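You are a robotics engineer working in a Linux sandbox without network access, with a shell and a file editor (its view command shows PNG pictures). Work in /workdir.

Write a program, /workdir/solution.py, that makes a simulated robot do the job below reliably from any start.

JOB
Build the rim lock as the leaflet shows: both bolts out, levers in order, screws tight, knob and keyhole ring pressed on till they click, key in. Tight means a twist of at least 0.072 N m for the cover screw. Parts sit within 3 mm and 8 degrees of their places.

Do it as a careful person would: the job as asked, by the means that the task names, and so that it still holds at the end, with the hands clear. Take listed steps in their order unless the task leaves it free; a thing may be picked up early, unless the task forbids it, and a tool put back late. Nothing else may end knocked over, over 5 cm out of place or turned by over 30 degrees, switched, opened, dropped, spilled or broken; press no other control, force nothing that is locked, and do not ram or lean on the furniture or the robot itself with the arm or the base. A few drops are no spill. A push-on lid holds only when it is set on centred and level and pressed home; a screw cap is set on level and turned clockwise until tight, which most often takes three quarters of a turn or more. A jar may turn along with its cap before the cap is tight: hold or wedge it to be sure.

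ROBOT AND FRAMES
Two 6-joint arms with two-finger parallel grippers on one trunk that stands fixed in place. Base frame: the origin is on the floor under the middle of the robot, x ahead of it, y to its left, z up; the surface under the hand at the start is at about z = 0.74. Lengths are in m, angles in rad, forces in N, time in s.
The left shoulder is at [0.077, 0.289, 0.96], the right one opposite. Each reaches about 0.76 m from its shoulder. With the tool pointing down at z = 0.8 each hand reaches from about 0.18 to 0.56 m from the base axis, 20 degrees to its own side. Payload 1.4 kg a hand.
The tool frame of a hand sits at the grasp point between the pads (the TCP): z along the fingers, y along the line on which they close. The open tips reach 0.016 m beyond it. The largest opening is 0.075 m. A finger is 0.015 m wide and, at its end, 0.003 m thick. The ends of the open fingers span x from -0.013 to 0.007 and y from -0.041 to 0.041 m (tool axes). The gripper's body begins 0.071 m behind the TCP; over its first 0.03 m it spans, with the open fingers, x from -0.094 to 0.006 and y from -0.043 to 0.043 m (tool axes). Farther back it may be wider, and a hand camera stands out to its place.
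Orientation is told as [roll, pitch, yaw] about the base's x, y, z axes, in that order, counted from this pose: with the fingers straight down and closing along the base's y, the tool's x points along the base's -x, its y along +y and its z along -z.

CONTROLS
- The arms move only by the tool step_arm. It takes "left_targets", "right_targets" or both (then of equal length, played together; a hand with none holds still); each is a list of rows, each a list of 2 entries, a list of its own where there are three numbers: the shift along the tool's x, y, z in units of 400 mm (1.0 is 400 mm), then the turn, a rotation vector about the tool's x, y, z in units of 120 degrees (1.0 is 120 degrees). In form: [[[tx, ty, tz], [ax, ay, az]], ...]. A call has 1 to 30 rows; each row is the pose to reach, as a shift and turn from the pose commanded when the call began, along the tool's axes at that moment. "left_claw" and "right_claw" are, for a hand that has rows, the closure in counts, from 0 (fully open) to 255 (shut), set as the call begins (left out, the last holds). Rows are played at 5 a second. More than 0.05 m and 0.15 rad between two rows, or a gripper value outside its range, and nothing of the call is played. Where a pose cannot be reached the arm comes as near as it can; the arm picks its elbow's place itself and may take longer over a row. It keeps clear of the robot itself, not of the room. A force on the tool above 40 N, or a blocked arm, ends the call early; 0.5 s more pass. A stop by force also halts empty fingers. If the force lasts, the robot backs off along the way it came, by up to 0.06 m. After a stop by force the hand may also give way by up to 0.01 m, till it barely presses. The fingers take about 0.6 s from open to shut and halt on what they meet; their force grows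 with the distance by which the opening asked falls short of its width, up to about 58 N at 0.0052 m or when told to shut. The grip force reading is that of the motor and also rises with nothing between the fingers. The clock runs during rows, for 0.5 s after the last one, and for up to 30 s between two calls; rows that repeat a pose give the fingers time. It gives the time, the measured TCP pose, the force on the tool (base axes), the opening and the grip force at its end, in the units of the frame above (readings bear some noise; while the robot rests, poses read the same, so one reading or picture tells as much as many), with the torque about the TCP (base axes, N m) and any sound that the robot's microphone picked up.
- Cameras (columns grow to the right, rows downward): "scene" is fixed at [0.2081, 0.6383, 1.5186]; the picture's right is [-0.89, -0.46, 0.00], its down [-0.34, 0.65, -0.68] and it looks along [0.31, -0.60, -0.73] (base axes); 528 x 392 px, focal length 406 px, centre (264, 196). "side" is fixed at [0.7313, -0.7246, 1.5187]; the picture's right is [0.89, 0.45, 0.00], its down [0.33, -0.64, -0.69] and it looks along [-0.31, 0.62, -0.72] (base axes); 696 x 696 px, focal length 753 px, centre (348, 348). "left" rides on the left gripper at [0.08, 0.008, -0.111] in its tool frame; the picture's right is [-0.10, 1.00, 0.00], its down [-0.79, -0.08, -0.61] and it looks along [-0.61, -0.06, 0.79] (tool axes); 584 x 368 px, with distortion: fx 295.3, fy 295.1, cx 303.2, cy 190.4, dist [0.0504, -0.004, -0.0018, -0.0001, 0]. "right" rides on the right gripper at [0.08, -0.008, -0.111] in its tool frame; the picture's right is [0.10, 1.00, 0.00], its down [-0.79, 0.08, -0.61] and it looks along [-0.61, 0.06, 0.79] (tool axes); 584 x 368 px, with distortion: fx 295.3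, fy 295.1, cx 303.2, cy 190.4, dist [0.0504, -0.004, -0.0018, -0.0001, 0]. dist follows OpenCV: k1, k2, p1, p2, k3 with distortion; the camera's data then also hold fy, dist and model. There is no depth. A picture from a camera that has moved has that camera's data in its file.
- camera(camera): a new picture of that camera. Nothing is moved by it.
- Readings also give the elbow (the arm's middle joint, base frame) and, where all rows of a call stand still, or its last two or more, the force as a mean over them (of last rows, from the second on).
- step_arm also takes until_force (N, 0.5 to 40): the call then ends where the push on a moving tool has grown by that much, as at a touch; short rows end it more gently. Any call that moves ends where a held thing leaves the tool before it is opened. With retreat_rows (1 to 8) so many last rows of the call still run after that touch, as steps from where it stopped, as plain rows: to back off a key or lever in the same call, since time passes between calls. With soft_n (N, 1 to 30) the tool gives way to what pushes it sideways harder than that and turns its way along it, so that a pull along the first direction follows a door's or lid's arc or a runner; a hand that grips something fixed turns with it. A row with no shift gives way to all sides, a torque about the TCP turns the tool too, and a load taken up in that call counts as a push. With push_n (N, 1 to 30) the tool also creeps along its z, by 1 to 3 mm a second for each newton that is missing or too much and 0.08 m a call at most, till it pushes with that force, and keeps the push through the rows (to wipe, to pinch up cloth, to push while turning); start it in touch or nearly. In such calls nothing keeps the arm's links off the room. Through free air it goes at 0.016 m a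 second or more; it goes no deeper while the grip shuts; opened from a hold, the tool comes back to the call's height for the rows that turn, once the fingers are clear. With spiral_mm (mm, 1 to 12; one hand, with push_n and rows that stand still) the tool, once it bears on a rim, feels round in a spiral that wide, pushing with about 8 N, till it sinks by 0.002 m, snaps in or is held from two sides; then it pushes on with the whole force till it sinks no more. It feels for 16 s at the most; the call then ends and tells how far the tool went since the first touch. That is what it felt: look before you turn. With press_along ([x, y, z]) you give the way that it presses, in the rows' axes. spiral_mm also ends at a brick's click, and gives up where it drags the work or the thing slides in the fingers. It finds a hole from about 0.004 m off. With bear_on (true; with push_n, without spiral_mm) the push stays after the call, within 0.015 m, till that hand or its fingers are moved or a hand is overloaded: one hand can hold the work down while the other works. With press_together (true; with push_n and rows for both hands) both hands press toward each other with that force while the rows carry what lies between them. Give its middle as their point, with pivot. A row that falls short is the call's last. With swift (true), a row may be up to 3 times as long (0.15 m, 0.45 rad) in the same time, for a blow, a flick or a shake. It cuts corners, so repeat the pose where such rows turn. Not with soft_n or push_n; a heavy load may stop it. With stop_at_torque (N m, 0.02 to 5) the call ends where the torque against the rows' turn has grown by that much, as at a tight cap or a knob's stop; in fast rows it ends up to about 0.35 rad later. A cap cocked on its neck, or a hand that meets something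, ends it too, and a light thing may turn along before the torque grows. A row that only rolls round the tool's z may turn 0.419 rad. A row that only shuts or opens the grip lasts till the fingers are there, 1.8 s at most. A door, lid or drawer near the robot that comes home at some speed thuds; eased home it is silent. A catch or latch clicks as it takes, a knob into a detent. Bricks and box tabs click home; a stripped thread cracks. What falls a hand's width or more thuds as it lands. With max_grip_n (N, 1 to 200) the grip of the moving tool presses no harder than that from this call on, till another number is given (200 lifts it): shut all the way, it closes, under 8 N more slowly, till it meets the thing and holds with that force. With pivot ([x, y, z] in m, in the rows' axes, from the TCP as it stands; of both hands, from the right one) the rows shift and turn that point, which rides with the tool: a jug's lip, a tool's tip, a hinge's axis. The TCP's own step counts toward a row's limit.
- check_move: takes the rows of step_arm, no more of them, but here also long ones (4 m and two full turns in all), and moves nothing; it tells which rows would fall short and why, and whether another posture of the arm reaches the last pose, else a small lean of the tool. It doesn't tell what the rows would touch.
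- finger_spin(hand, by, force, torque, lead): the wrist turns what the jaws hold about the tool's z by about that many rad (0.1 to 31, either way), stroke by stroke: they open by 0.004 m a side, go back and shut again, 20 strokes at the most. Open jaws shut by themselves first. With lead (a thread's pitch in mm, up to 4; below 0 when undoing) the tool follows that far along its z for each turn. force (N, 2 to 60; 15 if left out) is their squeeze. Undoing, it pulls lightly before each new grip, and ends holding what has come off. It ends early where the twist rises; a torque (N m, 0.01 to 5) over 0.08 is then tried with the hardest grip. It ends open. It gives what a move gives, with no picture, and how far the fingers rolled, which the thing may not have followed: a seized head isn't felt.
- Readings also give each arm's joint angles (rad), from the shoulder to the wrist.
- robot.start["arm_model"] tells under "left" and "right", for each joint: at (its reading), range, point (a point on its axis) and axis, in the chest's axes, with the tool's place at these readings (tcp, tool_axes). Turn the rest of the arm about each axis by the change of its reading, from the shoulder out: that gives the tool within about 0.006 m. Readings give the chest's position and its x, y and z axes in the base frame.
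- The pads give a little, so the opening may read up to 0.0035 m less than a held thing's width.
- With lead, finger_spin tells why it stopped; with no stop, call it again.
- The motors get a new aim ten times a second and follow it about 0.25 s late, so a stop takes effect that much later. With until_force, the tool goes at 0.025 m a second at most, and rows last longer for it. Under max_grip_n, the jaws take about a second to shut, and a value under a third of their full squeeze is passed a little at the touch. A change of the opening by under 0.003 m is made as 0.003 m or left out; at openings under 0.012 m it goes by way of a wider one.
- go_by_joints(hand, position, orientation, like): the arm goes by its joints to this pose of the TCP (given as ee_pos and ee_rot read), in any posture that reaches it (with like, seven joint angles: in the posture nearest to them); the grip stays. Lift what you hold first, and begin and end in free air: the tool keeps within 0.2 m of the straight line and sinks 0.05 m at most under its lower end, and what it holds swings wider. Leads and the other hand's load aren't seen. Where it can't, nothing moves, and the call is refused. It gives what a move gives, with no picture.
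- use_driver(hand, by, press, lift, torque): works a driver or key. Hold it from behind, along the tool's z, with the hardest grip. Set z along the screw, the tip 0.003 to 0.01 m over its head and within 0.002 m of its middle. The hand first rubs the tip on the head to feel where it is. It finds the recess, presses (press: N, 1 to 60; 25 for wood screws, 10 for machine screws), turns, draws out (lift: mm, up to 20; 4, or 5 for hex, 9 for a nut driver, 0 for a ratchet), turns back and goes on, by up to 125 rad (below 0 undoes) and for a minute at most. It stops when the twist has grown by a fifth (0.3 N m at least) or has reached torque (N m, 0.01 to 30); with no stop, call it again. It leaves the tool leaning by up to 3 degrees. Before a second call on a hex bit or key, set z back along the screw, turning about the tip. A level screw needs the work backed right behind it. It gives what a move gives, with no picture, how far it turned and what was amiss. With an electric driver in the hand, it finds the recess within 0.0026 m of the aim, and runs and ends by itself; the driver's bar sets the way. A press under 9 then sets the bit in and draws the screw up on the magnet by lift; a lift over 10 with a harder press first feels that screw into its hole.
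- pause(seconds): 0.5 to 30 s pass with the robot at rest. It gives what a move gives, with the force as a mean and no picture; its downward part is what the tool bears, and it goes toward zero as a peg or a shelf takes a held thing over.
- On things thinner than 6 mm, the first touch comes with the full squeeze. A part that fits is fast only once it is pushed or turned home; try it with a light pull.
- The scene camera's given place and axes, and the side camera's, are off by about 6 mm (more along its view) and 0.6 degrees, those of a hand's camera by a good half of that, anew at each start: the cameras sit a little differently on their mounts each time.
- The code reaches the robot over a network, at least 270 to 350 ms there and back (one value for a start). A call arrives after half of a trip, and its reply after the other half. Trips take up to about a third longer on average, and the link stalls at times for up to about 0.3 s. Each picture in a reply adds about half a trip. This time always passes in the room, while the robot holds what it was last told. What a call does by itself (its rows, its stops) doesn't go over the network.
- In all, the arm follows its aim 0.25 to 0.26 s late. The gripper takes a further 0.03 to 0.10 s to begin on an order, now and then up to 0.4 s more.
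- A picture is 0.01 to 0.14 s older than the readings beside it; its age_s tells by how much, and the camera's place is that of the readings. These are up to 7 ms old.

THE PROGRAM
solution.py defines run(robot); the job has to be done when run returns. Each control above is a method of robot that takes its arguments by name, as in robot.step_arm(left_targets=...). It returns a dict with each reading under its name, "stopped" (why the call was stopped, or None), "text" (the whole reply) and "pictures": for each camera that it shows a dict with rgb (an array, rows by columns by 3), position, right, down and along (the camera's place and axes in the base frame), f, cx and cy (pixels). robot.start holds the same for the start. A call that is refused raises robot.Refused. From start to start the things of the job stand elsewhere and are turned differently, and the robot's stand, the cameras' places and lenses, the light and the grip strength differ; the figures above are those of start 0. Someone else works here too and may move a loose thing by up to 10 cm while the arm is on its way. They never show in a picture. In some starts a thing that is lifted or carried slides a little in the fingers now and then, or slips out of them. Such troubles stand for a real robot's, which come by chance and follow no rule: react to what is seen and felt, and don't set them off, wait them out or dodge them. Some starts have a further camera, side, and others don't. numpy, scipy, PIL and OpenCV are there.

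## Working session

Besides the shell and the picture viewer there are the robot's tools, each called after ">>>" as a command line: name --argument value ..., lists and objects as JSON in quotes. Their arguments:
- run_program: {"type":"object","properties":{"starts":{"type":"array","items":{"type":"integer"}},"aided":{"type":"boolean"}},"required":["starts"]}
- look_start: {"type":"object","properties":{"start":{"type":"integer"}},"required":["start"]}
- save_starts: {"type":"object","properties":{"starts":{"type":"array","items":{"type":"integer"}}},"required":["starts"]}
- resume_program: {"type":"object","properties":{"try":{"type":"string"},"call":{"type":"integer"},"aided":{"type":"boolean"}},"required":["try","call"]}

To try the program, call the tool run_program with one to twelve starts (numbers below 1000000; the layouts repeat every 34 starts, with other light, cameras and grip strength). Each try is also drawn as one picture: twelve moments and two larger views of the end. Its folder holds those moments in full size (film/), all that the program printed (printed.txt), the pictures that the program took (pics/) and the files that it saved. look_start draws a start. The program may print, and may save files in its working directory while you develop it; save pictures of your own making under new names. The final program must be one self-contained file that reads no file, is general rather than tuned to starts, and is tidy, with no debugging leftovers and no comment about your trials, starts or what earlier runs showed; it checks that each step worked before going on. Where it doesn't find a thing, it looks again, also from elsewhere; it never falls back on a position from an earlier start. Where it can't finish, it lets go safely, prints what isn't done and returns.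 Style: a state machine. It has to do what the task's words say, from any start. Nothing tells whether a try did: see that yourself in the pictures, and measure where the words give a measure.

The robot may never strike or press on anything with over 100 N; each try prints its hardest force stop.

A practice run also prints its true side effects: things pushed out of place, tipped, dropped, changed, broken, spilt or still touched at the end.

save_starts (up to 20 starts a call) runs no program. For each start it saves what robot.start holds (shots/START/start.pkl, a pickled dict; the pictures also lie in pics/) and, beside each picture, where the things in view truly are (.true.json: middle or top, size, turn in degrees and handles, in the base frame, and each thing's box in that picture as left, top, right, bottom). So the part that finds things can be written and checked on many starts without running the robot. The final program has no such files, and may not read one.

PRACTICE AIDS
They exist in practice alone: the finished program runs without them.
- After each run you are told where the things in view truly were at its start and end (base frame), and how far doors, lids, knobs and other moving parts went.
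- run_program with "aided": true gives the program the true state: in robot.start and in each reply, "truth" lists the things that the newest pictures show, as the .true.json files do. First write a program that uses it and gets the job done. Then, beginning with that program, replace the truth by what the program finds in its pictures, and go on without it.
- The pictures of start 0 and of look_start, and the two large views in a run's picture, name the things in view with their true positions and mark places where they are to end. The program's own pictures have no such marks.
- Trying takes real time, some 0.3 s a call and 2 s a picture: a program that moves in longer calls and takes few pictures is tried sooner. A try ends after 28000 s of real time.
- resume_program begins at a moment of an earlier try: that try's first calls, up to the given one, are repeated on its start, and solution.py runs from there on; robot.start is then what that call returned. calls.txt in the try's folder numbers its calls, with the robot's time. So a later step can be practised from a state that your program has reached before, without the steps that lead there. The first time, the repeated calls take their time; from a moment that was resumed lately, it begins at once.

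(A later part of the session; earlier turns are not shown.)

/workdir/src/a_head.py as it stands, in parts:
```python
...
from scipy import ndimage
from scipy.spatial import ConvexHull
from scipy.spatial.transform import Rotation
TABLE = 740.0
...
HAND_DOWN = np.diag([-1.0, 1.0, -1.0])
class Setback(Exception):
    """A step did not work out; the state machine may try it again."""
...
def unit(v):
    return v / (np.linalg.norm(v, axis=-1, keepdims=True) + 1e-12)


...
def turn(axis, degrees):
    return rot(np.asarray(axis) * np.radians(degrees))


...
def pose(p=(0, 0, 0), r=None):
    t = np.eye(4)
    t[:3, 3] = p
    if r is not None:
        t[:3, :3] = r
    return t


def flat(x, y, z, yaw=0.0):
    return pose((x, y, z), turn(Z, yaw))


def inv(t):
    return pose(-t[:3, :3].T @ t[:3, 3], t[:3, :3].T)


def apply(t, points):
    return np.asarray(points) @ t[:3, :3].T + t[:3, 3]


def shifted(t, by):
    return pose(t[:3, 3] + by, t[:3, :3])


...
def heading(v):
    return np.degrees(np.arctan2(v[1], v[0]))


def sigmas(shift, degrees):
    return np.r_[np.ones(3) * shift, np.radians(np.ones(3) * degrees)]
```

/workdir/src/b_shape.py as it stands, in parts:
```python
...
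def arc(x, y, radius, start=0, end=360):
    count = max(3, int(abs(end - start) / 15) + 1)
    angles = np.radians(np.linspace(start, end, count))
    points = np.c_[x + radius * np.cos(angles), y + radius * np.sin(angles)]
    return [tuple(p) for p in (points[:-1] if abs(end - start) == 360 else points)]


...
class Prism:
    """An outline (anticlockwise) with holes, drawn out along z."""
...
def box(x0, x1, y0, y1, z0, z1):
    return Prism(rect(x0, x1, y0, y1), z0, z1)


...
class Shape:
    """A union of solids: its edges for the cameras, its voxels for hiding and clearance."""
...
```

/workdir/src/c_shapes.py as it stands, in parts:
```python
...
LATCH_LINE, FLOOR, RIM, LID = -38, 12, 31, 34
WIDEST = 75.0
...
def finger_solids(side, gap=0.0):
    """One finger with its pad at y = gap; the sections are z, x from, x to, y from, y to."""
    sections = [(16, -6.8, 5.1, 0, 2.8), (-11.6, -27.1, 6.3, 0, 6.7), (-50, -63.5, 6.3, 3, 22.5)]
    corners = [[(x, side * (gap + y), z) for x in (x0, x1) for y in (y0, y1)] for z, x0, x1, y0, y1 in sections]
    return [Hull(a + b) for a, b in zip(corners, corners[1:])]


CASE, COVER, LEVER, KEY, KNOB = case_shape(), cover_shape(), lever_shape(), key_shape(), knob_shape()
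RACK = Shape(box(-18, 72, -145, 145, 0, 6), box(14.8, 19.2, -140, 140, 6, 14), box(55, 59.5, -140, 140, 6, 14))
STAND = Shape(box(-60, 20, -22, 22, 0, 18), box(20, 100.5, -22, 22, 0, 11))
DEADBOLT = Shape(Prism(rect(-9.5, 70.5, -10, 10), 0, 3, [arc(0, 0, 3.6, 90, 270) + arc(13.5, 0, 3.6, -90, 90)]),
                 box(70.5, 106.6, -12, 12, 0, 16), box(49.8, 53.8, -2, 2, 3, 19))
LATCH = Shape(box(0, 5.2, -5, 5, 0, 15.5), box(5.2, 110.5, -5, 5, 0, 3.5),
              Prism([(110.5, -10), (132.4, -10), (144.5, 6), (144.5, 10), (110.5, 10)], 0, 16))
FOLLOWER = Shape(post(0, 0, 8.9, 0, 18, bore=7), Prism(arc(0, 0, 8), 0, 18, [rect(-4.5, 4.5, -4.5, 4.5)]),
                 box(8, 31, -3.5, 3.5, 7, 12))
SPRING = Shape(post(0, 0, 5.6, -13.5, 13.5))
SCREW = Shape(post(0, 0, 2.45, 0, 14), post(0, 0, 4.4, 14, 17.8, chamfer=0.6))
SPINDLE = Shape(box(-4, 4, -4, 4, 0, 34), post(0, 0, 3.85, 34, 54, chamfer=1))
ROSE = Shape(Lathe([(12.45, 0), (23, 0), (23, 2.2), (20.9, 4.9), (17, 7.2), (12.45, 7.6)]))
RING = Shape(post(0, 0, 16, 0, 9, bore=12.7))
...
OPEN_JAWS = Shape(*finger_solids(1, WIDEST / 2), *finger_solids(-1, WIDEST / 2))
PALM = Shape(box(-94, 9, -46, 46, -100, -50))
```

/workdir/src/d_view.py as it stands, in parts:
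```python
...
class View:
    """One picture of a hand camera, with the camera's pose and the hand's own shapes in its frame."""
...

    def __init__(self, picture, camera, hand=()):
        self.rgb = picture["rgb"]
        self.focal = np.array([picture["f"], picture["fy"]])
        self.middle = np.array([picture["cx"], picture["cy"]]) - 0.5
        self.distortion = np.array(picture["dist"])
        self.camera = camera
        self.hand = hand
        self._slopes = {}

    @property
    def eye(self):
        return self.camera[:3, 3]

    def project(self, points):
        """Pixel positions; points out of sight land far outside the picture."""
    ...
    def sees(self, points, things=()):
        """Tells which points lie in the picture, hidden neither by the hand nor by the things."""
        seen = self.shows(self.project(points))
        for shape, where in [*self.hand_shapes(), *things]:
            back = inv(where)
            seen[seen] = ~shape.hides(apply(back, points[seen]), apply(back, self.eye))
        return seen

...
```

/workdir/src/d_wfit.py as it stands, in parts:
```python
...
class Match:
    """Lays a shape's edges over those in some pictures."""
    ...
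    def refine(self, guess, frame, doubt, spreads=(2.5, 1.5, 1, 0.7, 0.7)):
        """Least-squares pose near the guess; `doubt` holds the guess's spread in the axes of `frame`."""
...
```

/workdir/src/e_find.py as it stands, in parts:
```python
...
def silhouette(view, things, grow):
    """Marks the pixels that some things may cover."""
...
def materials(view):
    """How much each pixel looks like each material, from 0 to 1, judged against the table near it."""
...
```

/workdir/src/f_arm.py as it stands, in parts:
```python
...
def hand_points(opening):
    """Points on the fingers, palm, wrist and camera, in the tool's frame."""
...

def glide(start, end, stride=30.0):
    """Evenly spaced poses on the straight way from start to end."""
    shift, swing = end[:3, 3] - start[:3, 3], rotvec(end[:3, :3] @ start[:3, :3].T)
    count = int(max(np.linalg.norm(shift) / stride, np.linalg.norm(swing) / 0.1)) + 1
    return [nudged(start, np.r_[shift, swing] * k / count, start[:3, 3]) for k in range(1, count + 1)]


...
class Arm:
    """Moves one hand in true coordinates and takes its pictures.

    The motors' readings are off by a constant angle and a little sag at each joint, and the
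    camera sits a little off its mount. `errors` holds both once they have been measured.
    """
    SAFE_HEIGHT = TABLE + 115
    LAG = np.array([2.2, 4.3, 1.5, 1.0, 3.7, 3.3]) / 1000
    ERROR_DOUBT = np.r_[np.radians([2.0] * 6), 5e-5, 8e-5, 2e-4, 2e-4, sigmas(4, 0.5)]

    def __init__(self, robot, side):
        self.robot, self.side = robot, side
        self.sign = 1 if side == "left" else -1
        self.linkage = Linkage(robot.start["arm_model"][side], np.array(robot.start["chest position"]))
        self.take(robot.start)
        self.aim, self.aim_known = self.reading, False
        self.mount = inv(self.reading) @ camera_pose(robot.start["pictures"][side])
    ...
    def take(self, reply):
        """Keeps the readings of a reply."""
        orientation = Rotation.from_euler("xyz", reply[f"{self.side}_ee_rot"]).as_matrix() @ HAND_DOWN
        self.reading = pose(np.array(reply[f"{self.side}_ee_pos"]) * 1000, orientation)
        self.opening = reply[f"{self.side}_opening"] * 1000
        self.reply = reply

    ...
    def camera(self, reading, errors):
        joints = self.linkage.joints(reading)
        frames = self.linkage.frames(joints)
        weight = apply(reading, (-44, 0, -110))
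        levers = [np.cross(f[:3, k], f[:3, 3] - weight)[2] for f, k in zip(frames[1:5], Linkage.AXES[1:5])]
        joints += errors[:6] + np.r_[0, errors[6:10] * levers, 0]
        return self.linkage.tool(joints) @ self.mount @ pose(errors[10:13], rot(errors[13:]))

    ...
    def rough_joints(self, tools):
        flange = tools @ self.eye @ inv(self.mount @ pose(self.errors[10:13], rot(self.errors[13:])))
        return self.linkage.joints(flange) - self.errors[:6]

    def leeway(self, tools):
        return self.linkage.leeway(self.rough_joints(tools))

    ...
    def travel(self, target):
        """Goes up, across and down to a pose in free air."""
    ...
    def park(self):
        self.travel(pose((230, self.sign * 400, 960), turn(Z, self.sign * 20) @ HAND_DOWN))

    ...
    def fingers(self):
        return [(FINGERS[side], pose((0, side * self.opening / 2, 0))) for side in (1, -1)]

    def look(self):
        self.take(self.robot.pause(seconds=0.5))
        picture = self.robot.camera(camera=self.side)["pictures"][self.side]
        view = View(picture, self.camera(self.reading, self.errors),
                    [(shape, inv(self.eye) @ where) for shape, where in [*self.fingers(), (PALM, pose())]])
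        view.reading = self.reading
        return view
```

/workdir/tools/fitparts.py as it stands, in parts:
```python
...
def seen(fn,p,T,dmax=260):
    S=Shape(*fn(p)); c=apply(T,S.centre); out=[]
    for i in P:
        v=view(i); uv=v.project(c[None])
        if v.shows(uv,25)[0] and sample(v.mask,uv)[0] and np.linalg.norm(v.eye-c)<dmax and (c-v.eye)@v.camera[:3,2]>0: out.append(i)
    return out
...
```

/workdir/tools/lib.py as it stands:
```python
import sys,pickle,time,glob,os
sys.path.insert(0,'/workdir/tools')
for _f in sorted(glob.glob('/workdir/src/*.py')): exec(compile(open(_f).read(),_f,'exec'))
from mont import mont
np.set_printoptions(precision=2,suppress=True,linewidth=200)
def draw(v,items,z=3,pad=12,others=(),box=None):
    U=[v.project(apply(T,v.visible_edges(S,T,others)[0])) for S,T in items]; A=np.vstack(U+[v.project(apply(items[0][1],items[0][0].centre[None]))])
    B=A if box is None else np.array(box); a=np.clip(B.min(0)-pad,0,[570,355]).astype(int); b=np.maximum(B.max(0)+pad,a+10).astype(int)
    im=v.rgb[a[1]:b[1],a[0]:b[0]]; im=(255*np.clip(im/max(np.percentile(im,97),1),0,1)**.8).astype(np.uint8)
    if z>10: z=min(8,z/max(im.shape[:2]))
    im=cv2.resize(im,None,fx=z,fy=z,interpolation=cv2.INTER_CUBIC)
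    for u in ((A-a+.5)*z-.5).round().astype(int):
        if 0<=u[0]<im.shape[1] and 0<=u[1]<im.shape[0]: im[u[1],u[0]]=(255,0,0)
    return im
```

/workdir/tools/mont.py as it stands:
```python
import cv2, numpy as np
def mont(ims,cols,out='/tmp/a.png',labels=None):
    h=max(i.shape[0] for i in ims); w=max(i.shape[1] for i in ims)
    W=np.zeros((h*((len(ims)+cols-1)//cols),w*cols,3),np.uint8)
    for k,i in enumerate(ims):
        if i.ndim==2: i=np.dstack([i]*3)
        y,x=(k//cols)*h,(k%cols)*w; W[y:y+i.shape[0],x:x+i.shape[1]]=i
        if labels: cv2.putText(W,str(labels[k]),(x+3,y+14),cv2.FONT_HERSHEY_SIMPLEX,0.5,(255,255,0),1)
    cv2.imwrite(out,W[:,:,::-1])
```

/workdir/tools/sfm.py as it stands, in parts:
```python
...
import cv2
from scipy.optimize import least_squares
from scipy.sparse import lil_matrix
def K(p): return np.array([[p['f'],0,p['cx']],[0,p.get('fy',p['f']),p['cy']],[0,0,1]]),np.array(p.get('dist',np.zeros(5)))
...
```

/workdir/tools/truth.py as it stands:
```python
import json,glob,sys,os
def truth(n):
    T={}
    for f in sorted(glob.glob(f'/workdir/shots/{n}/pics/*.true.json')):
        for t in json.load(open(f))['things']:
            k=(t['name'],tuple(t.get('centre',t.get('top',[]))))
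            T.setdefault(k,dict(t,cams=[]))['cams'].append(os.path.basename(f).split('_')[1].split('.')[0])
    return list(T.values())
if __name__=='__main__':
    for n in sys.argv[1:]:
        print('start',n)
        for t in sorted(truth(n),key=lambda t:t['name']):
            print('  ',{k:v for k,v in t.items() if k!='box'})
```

View /tmp/a.png

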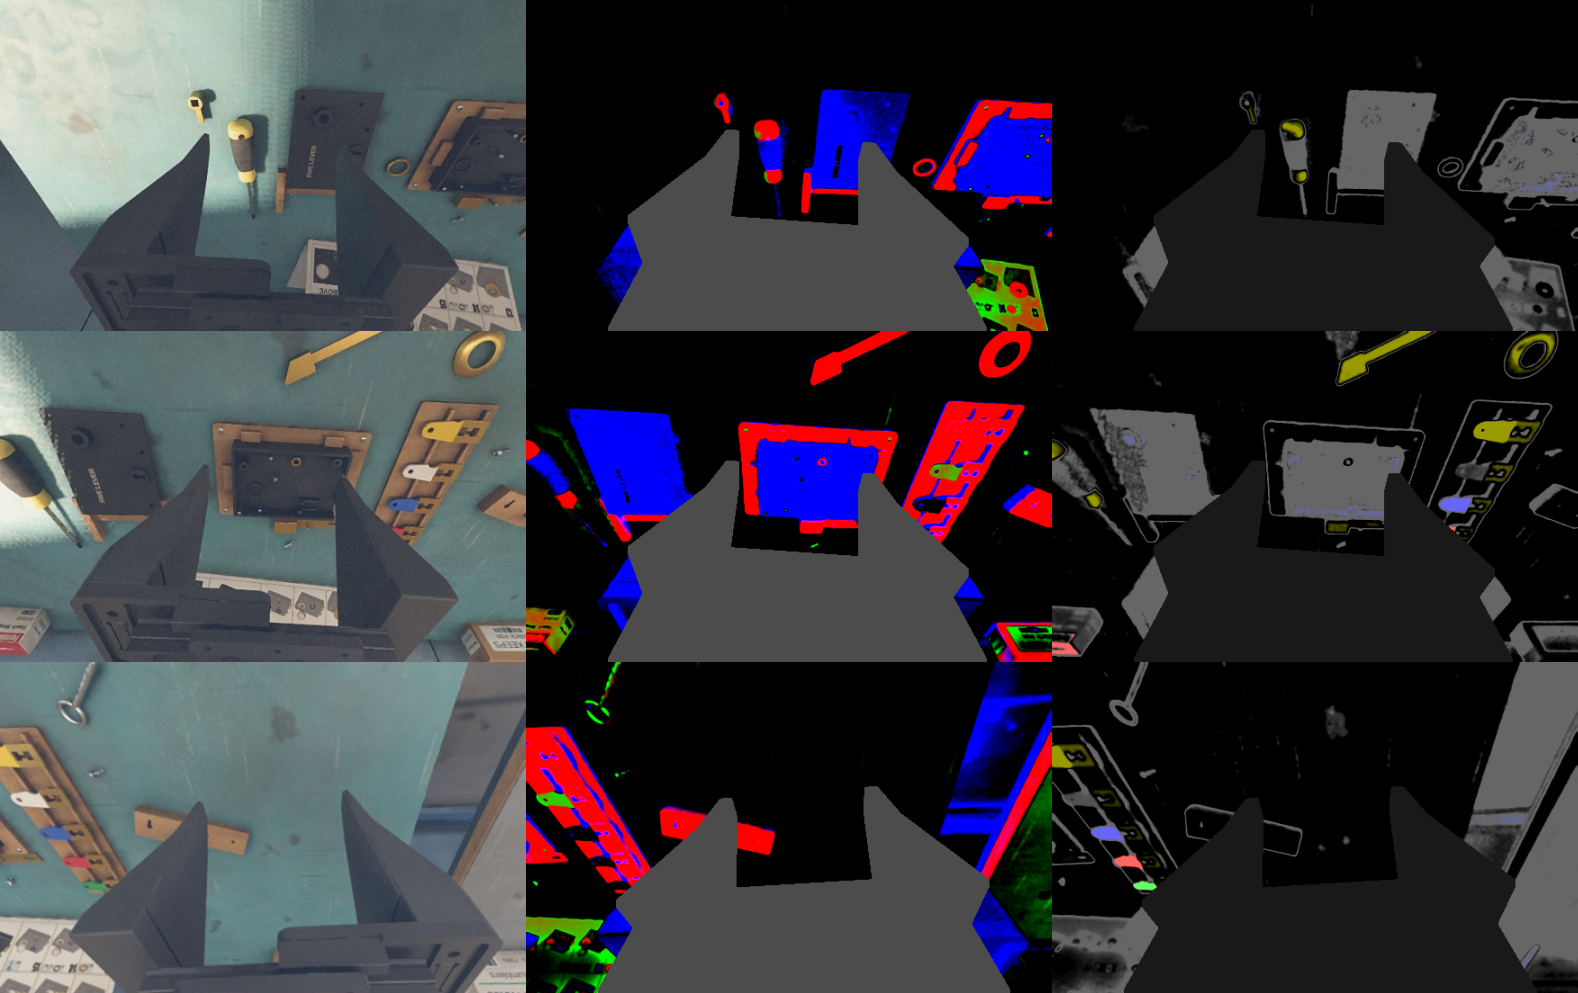

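```bash
cd /workdir && python - <<'E'
s=open('/workdir/src/c_shapes.py').read()
s=s.replace("(-50, -63.5, 6.3, 3, 22.5)]\n    corners","(-50, -63.5, 6.3, 3, 22.5),\n                (-66, -63.5, 6.3, 3, 22.5)]\n    corners")
open('/workdir/src/c_shapes.py','w').write(s)
s=open('/workdir/src/d_view.py').read()
s=s.replace("        self._slopes = {}\n","        self._slopes = {}\n        self.materials = None\n")
open('/workdir/src/d_view.py','w').write(s)
E
cat >> src/e_find.py <<'E'


class Chart:
    """What some pictures show of a level plane, seen from above."""
    CELL = 2.0
    LOW, HIGH = np.array([150.0, -600.0]), np.array([830.0, 600.0])

    def __init__(self, views, height, known=()):
        eyes = np.array([view.eye[:2] for view in views])
        self.low = np.maximum(self.LOW, eyes.min(0) - 420)
        axes = [np.arange(a, b, self.CELL) for a, b in zip(self.low, np.minimum(self.HIGH, eyes.max(0) + 420))]
        self.cells = np.dstack([*np.meshgrid(*axes, indexing="ij"), np.full([len(a) for a in axes], height)])
        self.layers = []
        for view in views:
            view.materials = view.materials or materials(view)
            uv = cv2.resize(view.project(self.cells[::2, ::2]).astype(np.float32), None, fx=2, fy=2)
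            uv = np.pad(uv, ((0, 0), (0, 0), (0, 0)))[:len(axes[0]), :len(axes[1])]
            uv = view.project(self.cells).astype(np.float32)
            clear = (view.materials["free"] & ~silhouette(view, known, 2)).astype(np.float32)
            sight = self.cells - view.eye
            sharpness = (np.abs(sight[..., 2]) * 250 / (sight ** 2).sum(2)) ** 4
            self.layers.append((view, uv, cv2.remap(clear, uv, None, cv2.INTER_LINEAR) * sharpness.astype(np.float32)))

    def of(self, material):
        """From -1 to 1 how much each cell looks like the material; 0 where it was not seen."""
        votes = sum(weight * (2 * cv2.remap(view.materials[material], uv, None, cv2.INTER_LINEAR) - 1)
                    for view, uv, weight in self.layers)
        return votes / (sum(weight for _, _, weight in self.layers) + 0.003)


def stencils(shape, rest, yaws):
    """For each yaw, weights over the shape's footprint and over a band round it."""
    points = apply(rest, shape.origin + (np.argwhere(shape.voxels) + 0.5) * shape.VOXEL)[:, :2]
    half = int(np.linalg.norm(points, axis=1).max() / Chart.CELL) + 10
    fine = np.zeros((4 * (2 * half + 1),) * 2, np.uint8)
    fine[tuple((4 * (points / Chart.CELL + half + 0.5)).astype(int).T)] = 1
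    fine = cv2.morphologyEx(fine, cv2.MORPH_CLOSE, np.ones((3, 3), np.uint8))
    away = ndimage.distance_transform_edt(1 - fine) * Chart.CELL / 4
    masks = np.dstack([fine, (away > 2 + shape.radius / 60) & (away < 7 + shape.radius / 20)]).astype(np.float32)
    masks = cv2.resize(masks, None, fx=0.25, fy=0.25, interpolation=cv2.INTER_AREA)
    for yaw in yaws:
        turned = cv2.warpAffine(masks, cv2.getRotationMatrix2D((half, half), yaw, 1), masks.shape[:2])
        yield np.moveaxis(turned / turned.sum((0, 1)), -1, 0)


def likely_places(part, rest, views, known, count):
    """The places at which the colours best suit the part, as (suitability, frame on the table)."""
    mark = part.mark or part.shape
    chart = Chart(views, TABLE + apply(rest, mark.centre)[2], known)
    inside, around = chart.of(part.colour), chart.of(part.ground)
    yaws = [0.0] if part.is_round(rest) else np.arange(0, 360, np.clip(600 / mark.radius, 4, 20))
    fits = np.array([cv2.filter2D(inside, -1, inner, borderType=cv2.BORDER_CONSTANT)
                     + cv2.filter2D(around, -1, outer, borderType=cv2.BORDER_CONSTANT)
                     for inner, outer in stencils(mark, rest, yaws)]) / 2
    best = fits.max(0)
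    peaks = np.argwhere((best == ndimage.maximum_filter(best, int(mark.radius / 5) + 5)) & (best > 0.3))
    peaks = sorted(map(tuple, peaks), key=lambda cell: -best[cell])[:count]
    return [(best[i, j], flat(*chart.cells[i, j, :2], TABLE, yaws[fits[:, i, j].argmax()])) for i, j in peaks]


def best_views(views, shape, where, known, count):
    """The pictures that show most of a shape, and show it largest."""
    points = apply(where, shape.skin[::len(shape.skin) // 40 + 1])
    worth = [view.sees(points, known).mean() ** 2 * view.eye[2] / np.linalg.norm(view.eye - points.mean(0)) ** 2
             for view in views]
    return [views[k] for k in np.argsort(worth)[::-1][:count] if worth[k] > 0.3 * max(worth)]


def steps(limit, step):
    return np.arange(-int(limit / step), int(limit / step) + 1) * step


def fit_lying(part, guess, views, known, shift, yaw):
    """Fits a part that lies within about that many mm and degrees of the guess."""
    match = Match(views, part.shape, known, part.cue)
    frame = pose(apply(guess, part.shape.centre))
    rock = steps(part.rock, 4)
    yaws = [0] if part.is_round(guess) else steps(yaw, min(5.0, 150 / part.shape.radius))
    for _ in range(2 if part.rock else 1):
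        guess = match.search(guess, frame, *[steps(shift, max(1.0, shift / 7))] * 2, steps(part.rock, 3.5),
                             rock, rock, yaws)
    tilt = part.rock or 0.3
    found = match.refine(guess, frame, sigmas((5, 5, part.rock or 1), (tilt, tilt, 8)))
    return match.score(found), found


def search(part, rest, views, known, count=4):
    """Sightings of a part as (likelihood, pose), the best first."""
    sightings = []
    for suitability, place in likely_places(part, rest, views, known, count):
        chosen = best_views(views, part.shape, place @ rest, known, 3)
        for flip in (0,) if part.is_round(rest) else (0, 180):
            middle = pose(apply(rest, (part.mark or part.shape).centre) * (1, 1, 0))
            guess = place @ middle @ flat(0, 0, 0, flip) @ inv(middle) @ rest
            score, found = fit_lying(part, guess, chosen, known, 4 + part.shape.radius / 30, 6 + 400 / part.shape.radius)
            sightings.append((score * suitability, found, score, suitability))
    return sorted(sightings, key=lambda s: -s[0])
E
python - <<'E'
s=open('/workdir/src/e_find.py').read()
s=s.replace('''            uv = cv2.resize(view.project(self.cells[::2, ::2]).astype(np.float32), None, fx=2, fy=2)
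            uv = np.pad(uv, ((0, 0), (0, 0), (0, 0)))[:len(axes[0]), :len(axes[1])]
''','')
open('/workdir/src/e_find.py','w').write(s)
E
cat > src/g_parts.py <<'E'


# ---------------------------------------------------------------- the parts and how to hold them

def lying(shape, rotation=np.eye(3), height=0.0):
    """The pose in which a shape, so turned, rests with its middle over the origin."""
    corners = np.vstack(shape.corners) @ rotation.T
    low, high = corners.min(0), corners.max(0)
    return pose((*-(low + high)[:2] / 2, height - low[2]), rotation)


@dataclass(eq=False)
class Part:
    name: str
    shape: Shape
    colour: str
    rests: list = None          # poses in which it may lie, the likeliest first
    mark: Shape = None          # the piece of it that has the colour, if not all
    ground: str = "table"       # what is seen round that piece
    cue: str = "shade"
    rock: float = 0.0           # mm and degrees by which it may lie off its resting pose
    turned: bool = False        # it is the same all round its z axis
    where: np.ndarray = None

    def __post_init__(self):
        self.rests = self.rests or [lying(self.shape)]

    def is_round(self, where):
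        return self.turned and abs(where[2, 2]) > 0.9


def fixtures():
    return [Part("case", CASE, "dark", [pose()], mark=Shape(box(-75, 75, -56, 56, 8, RIM)), ground="warm"),
            Part("lever rack", RACK, "warm"), Part("spindle stand", STAND, "warm")]


def parts():
    tail = Shape(Prism(arc(0, 0, 9.5, 98, 262) + [(31, -13.8), (31, 10), (20.3, 12.3)], 0, 3))
    levers = [Part(f"{colour} lever", LEVER, colour, [lying(LEVER, height=14), lying(LEVER)], tail, "other")
              for colour in ("red", "yellow", "green", "blue", "white")]
    screws = [Part(f"{name} screw", SCREW, "steel", [lying(SCREW, turn(X, -79.5))], cue="tint", turned=True)
              for name in ("first", "second")]
    return [Part("deadbolt", DEADBOLT, "warm"), *levers, Part("latch", LATCH, "warm"), Part("follower", FOLLOWER, "warm"),
            Part("spring", SPRING, "steel", [lying(SPRING, turn(Y, 90))], cue="tint", turned=True),
            Part("cover", COVER, "dark", [lying(COVER, height=8)], rock=12), *screws,
            Part("spindle", SPINDLE, "steel"), Part("rose", ROSE, "warm", turned=True),
            Part("keyhole ring", RING, "warm", turned=True), Part("knob", KNOB, "white", turned=True),
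            Part("key", KEY, "steel", [lying(KEY, turn(X, -97))], cue="tint")]
E
python - <<'E'
s=open('/workdir/src/e_find.py').read()
s=s.replace('''    inside, around = chart.of(part.colour), chart.of(part.ground)
''','''    inside = chart.of(part.colour)
    around = chart.of(part.ground) if part.ground else -inside
''')
open('/workdir/src/e_find.py','w').write(s)
s=open('/workdir/src/g_parts.py').read()
s=s.replace('tail, "other")','tail, None)').replace('# what is seen round that piece','# what is seen round that piece; None for anything else')
open('/workdir/src/g_parts.py','w').write(s)
E
cat > /tmp/t.py <<'E'
import sys; sys.path.insert(0,'/workdir/tools')
from lib import *
class R: pass
case=fixtures()[0]
def fit_far(view,guess):
    m=Match([view],CASE)
    c=apply(guess,CASE.centre); z=unit(c-view.eye); x=unit(np.cross(z,view.camera[:3,1])); fr=pose(c,np.c_[x,np.cross(z,x),z])
    d=np.linalg.norm(c-view.eye)
    g=m.search(guess,fr,steps(8,2),steps(8,2),steps(.08*d,.02*d),steps(4,4),steps(4,4),steps(4,2))
    g=m.refine(g,fr,sigmas(15,4))
    return m.score(g),g
S,L=pickle.load(open('runs/011_start9/log.pkl','rb'))
r=R(); r.start=S; A={s:Arm(r,s) for s in('left','right')}
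ims=[]
for i,(s,p,rd,op) in enumerate(L):
    a=A[s]
    v=View(p,a.camera(rd,a.errors),[(sh,inv(a.eye)@w) for sh,w in [*a.fingers(),(PALM,pose())]])
    t=time.time(); c=likely_places(case,pose(),[v],[],2); t1=time.time()-t
    out=[(round(float(q),2),P[:2,3].round(),round(heading(P[:,0]))) for q,P in c]
    if c:
        f=sorted([fit_far(v,c[0][1]@flat(0,0,0,k)) for k in(0,180)],key=lambda x:-x[0])
        print(i,out,[round(x[0],2) for x in f],f[0][1][:3,3],round(heading(f[0][1][:,0]),1),round(t1,1),round(time.time()-t,1))
E
python /tmp/t.py
```

```text
1 [(0.35, array([ 454., -114.]), 83)] [np.float64(0.44), np.float64(0.32)] [454.24 -91.34 734.39] 91.4 0.6 1.0
3 [(0.35, array([ 454., -120.]), 89)] [np.float64(0.52), np.float64(0.39)] [452.45 -93.6  734.04] 91.1 0.7 1.0
4 [(0.65, array([ 456., -106.]), 89)] [np.float64(0.51), np.float64(0.37)] [456.17 -97.85 733.2 ] 91.5 0.8 1.3
5 [(0.65, array([ 456., -102.]), -93)] [np.float64(0.43), np.float64(0.33)] [461.6  -99.06 731.86] 91.6 0.6 1.1
6 [(0.61, array([ 446., -101.]), -86)] [np.float64(0.42), np.float64(0.32)] [462.38 -98.85 728.52] 91.3 0.7 1.1
7 [(0.79, array([ 464., -107.]), 89)] [np.float64(0.46), np.float64(0.33)] [ 463.75 -106.11  733.98] 91.3 0.7 1.2
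8 [(0.32, array([ 458., -105.]), 89)] [np.float64(0.48), np.float64(0.36)] [ 457.64 -102.22  732.31] 91.5 0.8 1.1
15 [(0.45, array([ 460., -104.]), 89)] [np.float64(0.44), np.float64(0.32)] [ 464.03 -106.67  743.85] 88.6 0.7 1.1
```

```bash
cd /workdir && python - <<'E'
s=open('/workdir/src/a_head.py').read()
s=s.replace("from scipy.spatial import ConvexHull","from scipy.optimize import least_squares\nfrom scipy.spatial import ConvexHull")
s=s.replace('''def apply(t, points):
    return np.asarray(points) @ t[:3, :3].T + t[:3, 3]
''','''def apply(t, points):
    return np.asarray(points) @ t[:3, :3].T + t[:3, 3]


def apply_each(poses, points):
    return points @ np.swapaxes(poses[..., :3, :3], -1, -2) + poses[..., None, :3, 3]
''')
open('/workdir/src/a_head.py','w').write(s)
s=open('/workdir/src/f_arm.py').read()
s=s.replace("5e-5, 8e-5, 2e-4, 2e-4, sigmas(4, 0.5)]","5e-5, 8e-5, 2e-4, 2e-4, sigmas(1.5, 0.5)]\n"
 "    ATTITUDES = [turn(Z, yaw) @ turn(Y, -tilt) @ turn(X, lean) @ HAND_DOWN\n"
 "                 for yaw in range(-165, 180, 15) for tilt in (-20, -10, 0, 10, 20, 30) for lean in (-15, 0, 15)]")
i=s.index("    def look(self):")
s=s[:i]+'''    def place(self, view):
        """Sets the camera's pose and the hand's shapes of a picture by the present calibration."""
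        view.camera = self.camera(view.reading, self.errors)
        view.hand = [(shape, inv(self.eye) @ where) for shape, where in view.shapes]

    def look(self):
        self.take(self.robot.pause(seconds=0.5))
        view = View(self.robot.camera(camera=self.side)["pictures"][self.side])
        view.arm, view.reading, view.shapes = self, self.reading, [*self.fingers(), (PALM, pose())]
        self.place(view)
        return view

    def find_eye(self, pictures):
        """Measures where the camera sits on the hand, from pictures of the open fingers."""
        hand = pose(Z * 2 * TABLE)
        match = Match([View(picture, hand @ self.mount) for picture in pictures], OPEN_JAWS)
        sight = pose(hand[:3, 3], self.mount[:3, :3])
        jaws = match.search(hand, sight, steps(12, 0.7), steps(12, 0.7), steps(9, 3), [0], [0], [0])
        self.mount = self.eye = inv(match.refine(jaws, hand, sigmas(4, 0.4))) @ hand @ self.mount

    def vantages(self, spot, distance, headroom=70):
        """Reachable poses from which the camera has a spot in plain sight, and how slantwise it sees it."""
        sight = self.eye[:3, :3] @ unit(np.array([0, -0.27, 1]))
        tools = np.array([pose(spot - r @ (self.eye[:3, 3] + sight * distance), r) for r in self.ATTITUDES])
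        points = apply_each(tools, hand_points(WIDEST))
        clear = (points[..., 2].min(1) > TABLE + headroom) & (leaflet_gap(points, 0) > 0)
        tools = tools[clear & (self.leeway(tools) > 5)]
        return tools, np.degrees(np.arccos(-tools[:, 2, :3] @ sight))

    def effort(self, tools):
        """Degrees by which the busiest joint has to turn to get to each pose."""
        return np.degrees(np.abs(self.rough_joints(tools) - self.linkage.joints(self.reading)).max(-1))

    def look_at(self, spot, distance):
        tools, slant = self.vantages(spot, distance)
        if not len(tools):
            raise Setback(f"the {self.side} camera cannot be brought to a place")
        self.travel(tools[np.argmin(np.maximum(slant, 22) + 0.15 * self.effort(tools))])
        return self.look()
'''
s=s.replace('''def glide(''','''def leaflet_gap(points, work_x):
    """How far sets of points stay from where the leaflet may lean, behind the work."""
    return (max(610, work_x + 15) + 0.55 * (points[..., 2] - TABLE) - points[..., 0]).min(-1)


def glide(''')
open('/workdir/src/f_arm.py','w').write(s)
s=open('/workdir/src/d_view.py').read()
s=s.replace('''    def __init__(self, picture, camera, hand=()):
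        self.rgb''','''    def __init__(self, picture, camera=None):
        self.picture, self.rgb''').replace('self.picture, self.rgb = picture["rgb"]','self.picture, self.rgb = picture, picture["rgb"]').replace("        self.hand = hand\n","        self.hand = []\n")
open('/workdir/src/d_view.py','w').write(s)
s=open('/workdir/src/e_find.py').read()
st='''def steps(limit, step):
    return np.arange(-int(limit / step), int(limit / step) + 1) * step


'''
s=s.replace(st,'')
open('/workdir/src/e_find.py','w').write(s)
s=open('/workdir/src/a_head.py').read()
s=s.replace("def sigmas(",st+"def sigmas(")
open('/workdir/src/a_head.py','w').write(s)
E
cat > src/h_calib.py <<'E'


# ---------------------------------------------------------------- calibration against the lock case

def sight_case(case, view):
    """The case's pose in the frame of a camera whose own pose is known only roughly, or None."""
    fits = []
    match = Match([view], CASE)
    for _, place in likely_places(case, pose(), [view], [], 1):
        middle = apply(place, CASE.centre)
        along, distance = unit(middle - view.eye), np.linalg.norm(middle - view.eye)
        across = unit(np.cross(along, view.camera[:3, 1]))
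        frame = pose(middle, np.c_[across, np.cross(along, across), along])
        for flip in (0, 180):
            found = match.search(place @ flat(0, 0, 0, flip), frame, steps(10, 2), steps(10, 2),
                                 steps(0.081, 0.02) * distance, steps(4, 4), steps(4, 4), steps(4, 2))
            found = match.refine(match.refine(found, frame, sigmas(15, 4)), frame, sigmas(15, 4))
            fits.append((match.score(found), found))
    fits.sort(key=lambda fit: -fit[0])
    if fits and fits[0][0] > max(0.25, 1.12 * fits[1][0]):
        return inv(view.camera) @ fits[0][1]
    return None


def solve_errors(arms, sightings):
    """Sets the arms' errors so that all sightings agree, and returns the case's pose."""
    marks = np.array(list(itertools.product((-80, 80), (-60, 60), (8, RIM))))

    def bearings(where):
        points = apply(where, marks)
        return (points[:, :2] / points[:, 2:]).ravel() * 200

    def unpack(x):
        return flat(*x[:2], TABLE, x[2]), dict(zip(arms, x[3:].reshape(len(arms), -1) * Arm.ERROR_DOUBT))

    def residuals(x):
        case, errors = unpack(x)
        misses = [bearings(inv(view.arm.camera(view.reading, errors[view.arm])) @ case) - bearings(seen)
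                  for view, seen in sightings]
        return np.concatenate([x[3:], *[miss / (1 + (miss ** 2).mean()) ** 0.35 for miss in misses]])

    poses = np.array([view.camera @ seen for view, seen in sightings])
    first = [*np.median(poses[:, :2, 3], axis=0), heading(np.median(poses[:, :2, 0], axis=0))]
    case, errors = unpack(least_squares(residuals, np.r_[first, np.zeros(len(arms) * len(Arm.ERROR_DOUBT))],
                                        max_nfev=25).x)
    for arm in arms:
        arm.errors = errors[arm]
    return case


def varied_vantages(arm, spot, count):
    """Poses that look at a spot from postures as unlike one another as can be, in a short round."""
    tools = np.vstack([t[slant < 48] for t, slant in (arm.vantages(spot, d) for d in (230, 290, 360))])
    joints = arm.rough_joints(tools) * (2, 1.5, 1.5, 1, 1.5, 0.6)
    chosen = [np.argmin(arm.effort(tools))]
    while len(chosen) < count:
        chosen.append(np.linalg.norm(joints[:, None] - joints[chosen], axis=2).min(1).argmax())
    return tools[sorted(chosen, key=lambda k: joints[k, 5])]
E
cat > dev/survey.py <<'E'


import pickle, time
def run(robot):
    arms = [Arm(robot, s) for s in ("right", "left")]
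    case = fixtures()[0]
    views = []
    arms[1].park()
    for arm in arms:
        own = [arm.look_at(np.array([x, arm.sign * y, TABLE]), 340)
               for x, y in ((270, 140), (480, 140), (680, 140), (680, 420), (480, 420), (270, 420))]
        arm.find_eye([view.picture for view in own[:4]])
        for view in own: arm.place(view)
        views += own
        arm.park()
    sightings = [(view, seen) for view in views if (seen := sight_case(case, view)) is not None]
    print('survey sightings', len(sightings))
    case.where = solve_errors(arms, sightings)
    for arm in arms:
        for tool in varied_vantages(arm, apply(case.where, CASE.centre), 7):
            arm.travel(tool)
            views.append(arm.look())
            seen = sight_case(case, views[-1])
            if seen is not None: sightings.append((views[-1], seen))
        arm.park()
    case.where = solve_errors(arms, sightings)
    print(len(sightings), case.where[:3, 3], heading(case.where[:, 0]))
    pickle.dump((robot.start, [(v.arm.side, v.picture, v.reading) for v in views]), open('log.pkl', 'wb'))
E
cat src/*.py dev/survey.py > solution.py && cat > /tmp/t.py <<'E'
import sys; sys.path.insert(0,'/workdir/tools')
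from lib import *
class R: pass
r=R(); r.start=pickle.load(open('shots/0/start.pkl','rb'))
for s in('left','right'):
    a=Arm(r,s)
    for x, y in ((270, 140), (480, 140), (680, 140), (680, 420), (480, 420), (270, 420)):
        T,sl=a.vantages(np.array([x,a.sign*y,TABLE]),340); k=np.argmin(np.maximum(sl,22)+.15*a.effort(T)); a.reading=T[k]
        print(s,x,y,len(T),sl[k].round(),T[k][:3,3],Rotation.from_matrix(T[k][:3,:3]@HAND_DOWN).as_euler('xyz',degrees=True))
    for T in varied_vantages(a,np.array([520,-260,755]),7): print('   ',T[:3,3],np.degrees(a.rough_joints(T)))
E
python /tmp/t.py
```

```text
left 270 140 203 3.0 [291.67 149.16 947.96] [ 0. 20. 15.]
left 480 140 142 21.0 [439.54 181.04 941.2 ] [-15.  10.  30.]
left 680 140 28 42.0 [568.96 173.11 914.29] [  0. -20. -15.]
left 680 420 33 16.0 [621.38 409.99 940.66] [-15.  20. 120.]
left 480 420 150 12.0 [486.38 473.49 942.24] [ 15.  20. 150.]
left 270 420 218 17.0 [319.99 432.44 942.85] [ 15.  10. 120.]Traceback (most recent call last):
  File "/tmp/t.py", line 10, in <module>
    for T in varied_vantages(a,np.array([520,-260,755]),7): print('   ',T[:3,3],np.degrees(a.rough_joints(T)))
             ~~~~~~~~~~~~~~~^^^^^^^^^^^^^^^^^^^^^^^^^^^^^^
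  File "/workdir/src/h_calib.py", line 55, in varied_vantages
    chosen = [np.argmin(arm.effort(tools))]
              ~~~~~~~~~^^^^^^^^^^^^^^^^^^^
    return _wrapfunc(a, 'argmin', axis=axis, out=out, **kwds)
    return bound(*args, **kwds)
ValueError: attempt to get argmin of an empty sequence
```

```bash
cd /workdir && python - <<'E'
s=open('/workdir/src/h_calib.py').read()
s=s.replace('''    tools = np.vstack([t[slant < 48] for t, slant in (arm.vantages(spot, d) for d in (230, 290, 360))])
''','''    tools, slants = map(np.concatenate, zip(*[arm.vantages(spot, d) for d in (230, 290, 360, 430)]))
    tools = tools[slants <= max(45, np.median(slants))]
''')
open('/workdir/src/h_calib.py','w').write(s)
s=open('/workdir/src/f_arm.py').read()
s=s.replace("np.maximum(slant, 22) + 0.15 *","np.maximum(slant, 22) + 0.25 *")
open('/workdir/src/f_arm.py','w').write(s)
E
cat > /tmp/t.py <<'E'
import sys; sys.path.insert(0,'/workdir/tools')
from lib import *
from truth import truth
class R: pass
r=R(); r.start=pickle.load(open('shots/0/start.pkl','rb'))
V=[]
for s in('left','right'):
    a=Arm(r,s); a.reading=pose((230, a.sign * 400, 960), turn(Z, a.sign * 20) @ HAND_DOWN)
    for x, y in ((260, 420),(260, 140), (470, 140), (670, 140), (670, 420), (470, 420)):
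        T,sl=a.vantages(np.array([x,a.sign*y,TABLE]),340); k=np.argmin(np.maximum(sl,22)+.25*a.effort(T)); e=a.effort(T)[k]; a.reading=T[k]
        if s=='left': print(s,x,y,len(T),sl[k].round(),e.round(),T[k][:3,3],Rotation.from_matrix(T[k][:3,:3]@HAND_DOWN).as_euler('xyz',degrees=True))
        v=View(r.start['pictures'][s]); v.reading=T[k]; v.shapes=[*a.fingers(),(PALM,pose())]; a.place(v); V.append(v)
    if s=='left':
      for T in varied_vantages(a,np.array([480,-260,755]),7): print('   ',T[:3,3],np.degrees(a.rough_joints(T)))
c=Chart(V,TABLE); W=sum(l[2] for l in c.layers)
im=(np.clip(W,0,1)**.5*255).astype(np.uint8); im=np.dstack([im]*3)
for n in range(34):
    for t in truth(n):
        p=((np.array(t['centre'][:2])*1000-c.low)/2).astype(int); cv2.circle(im,(int(p[1]),int(p[0])),1,(255,0,0),-1)
mont([im],1)
E
python /tmp/t.py
```

```text
left 260 420 219 23.0 7.0 [215.74 398.19 943.39] [ 0.  0. 30.]
left 260 140 206 16.0 36.0 [249.99 198.62 940.66] [-15.  20.  30.]
left 470 140 148 16.0 30.0 [432.02 185.76 940.66] [-15.  20.  60.]
left 670 140 35 16.0 54.0 [614.23 160.64 940.66] [-15.  20.  90.]
left 670 420 41 16.0 25.0 [611.38 409.99 940.66] [-15.  20. 120.]
left 470 420 153 23.0 17.0 [479.62 371.61 943.39] [  0.   0. 105.]
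    [468.83 -94.56 913.04] [-42.18  50.31 -52.73 -25.9  -18.15 -54.17]
    [412.05 -48.4  954.32] [-44.73  27.99 -24.57 -35.47  -9.26 -38.56]
    [412.05 -86.22 988.03] [-50.33  47.54 -66.74  -5.61  -0.67 -36.86]
    [ 415.61 -171.42  871.77] [-55.54  57.76 -56.43 -34.25   4.77 -16.83]
    [ 315.35 -110.72  954.32] [-63.53  30.45 -28.73 -30.85  16.74   3.19]
    [ 282.33 -158.42  954.32] [-70.55  46.44 -56.13 -11.49  26.22  24.61]
    [ 334.04 -137.7   984.91] [-55.28  44.11 -59.85  -9.05   0.92  37.41]
```

View /tmp/a.png

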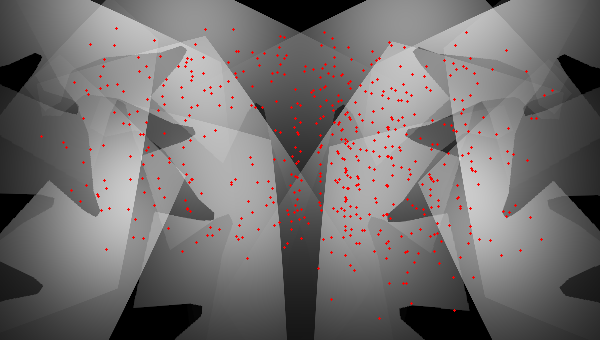

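```bash
cd /workdir && sed -i 's/((260, 420),(260, 140), (470, 140), (670, 140), (670, 420), (470, 420))/((260, 350),(260, 50), (460, 50), (650, 70), (670, 350), (470, 350))/' /tmp/t.py && python /tmp/t.py | head -6; sed -i 's/((270, 140), (480, 140), (680, 140), (680, 420), (480, 420), (270, 420))/((260, 350),(260, 50), (460, 50), (650, 70), (670, 350), (470, 350))/; s/^    arms\[1\].park()/    arms[1].park(); arms[0].park()/' dev/survey.py; cat src/*.py dev/survey.py > solution.py
```

```text
left 260 350 217 21.0 13.0 [219.54 391.04 941.2 ] [-15.  10.  30.]
left 260 50 185 16.0 63.0 [265.51 109.21 940.66] [-15.  20.  15.]
left 460 50 123 21.0 29.0 [410.3   79.17 941.2 ] [-15.  10.  45.]
left 650 70 33 16.0 40.0 [594.23  90.64 940.66] [-15.  20.  90.]
left 670 350 48 16.0 25.0 [611.38 339.99 940.66] [-15.  20. 120.]
left 470 350 157 13.0 19.0 [473.78 336.98 948.85] [  0.  10. 120.]
```

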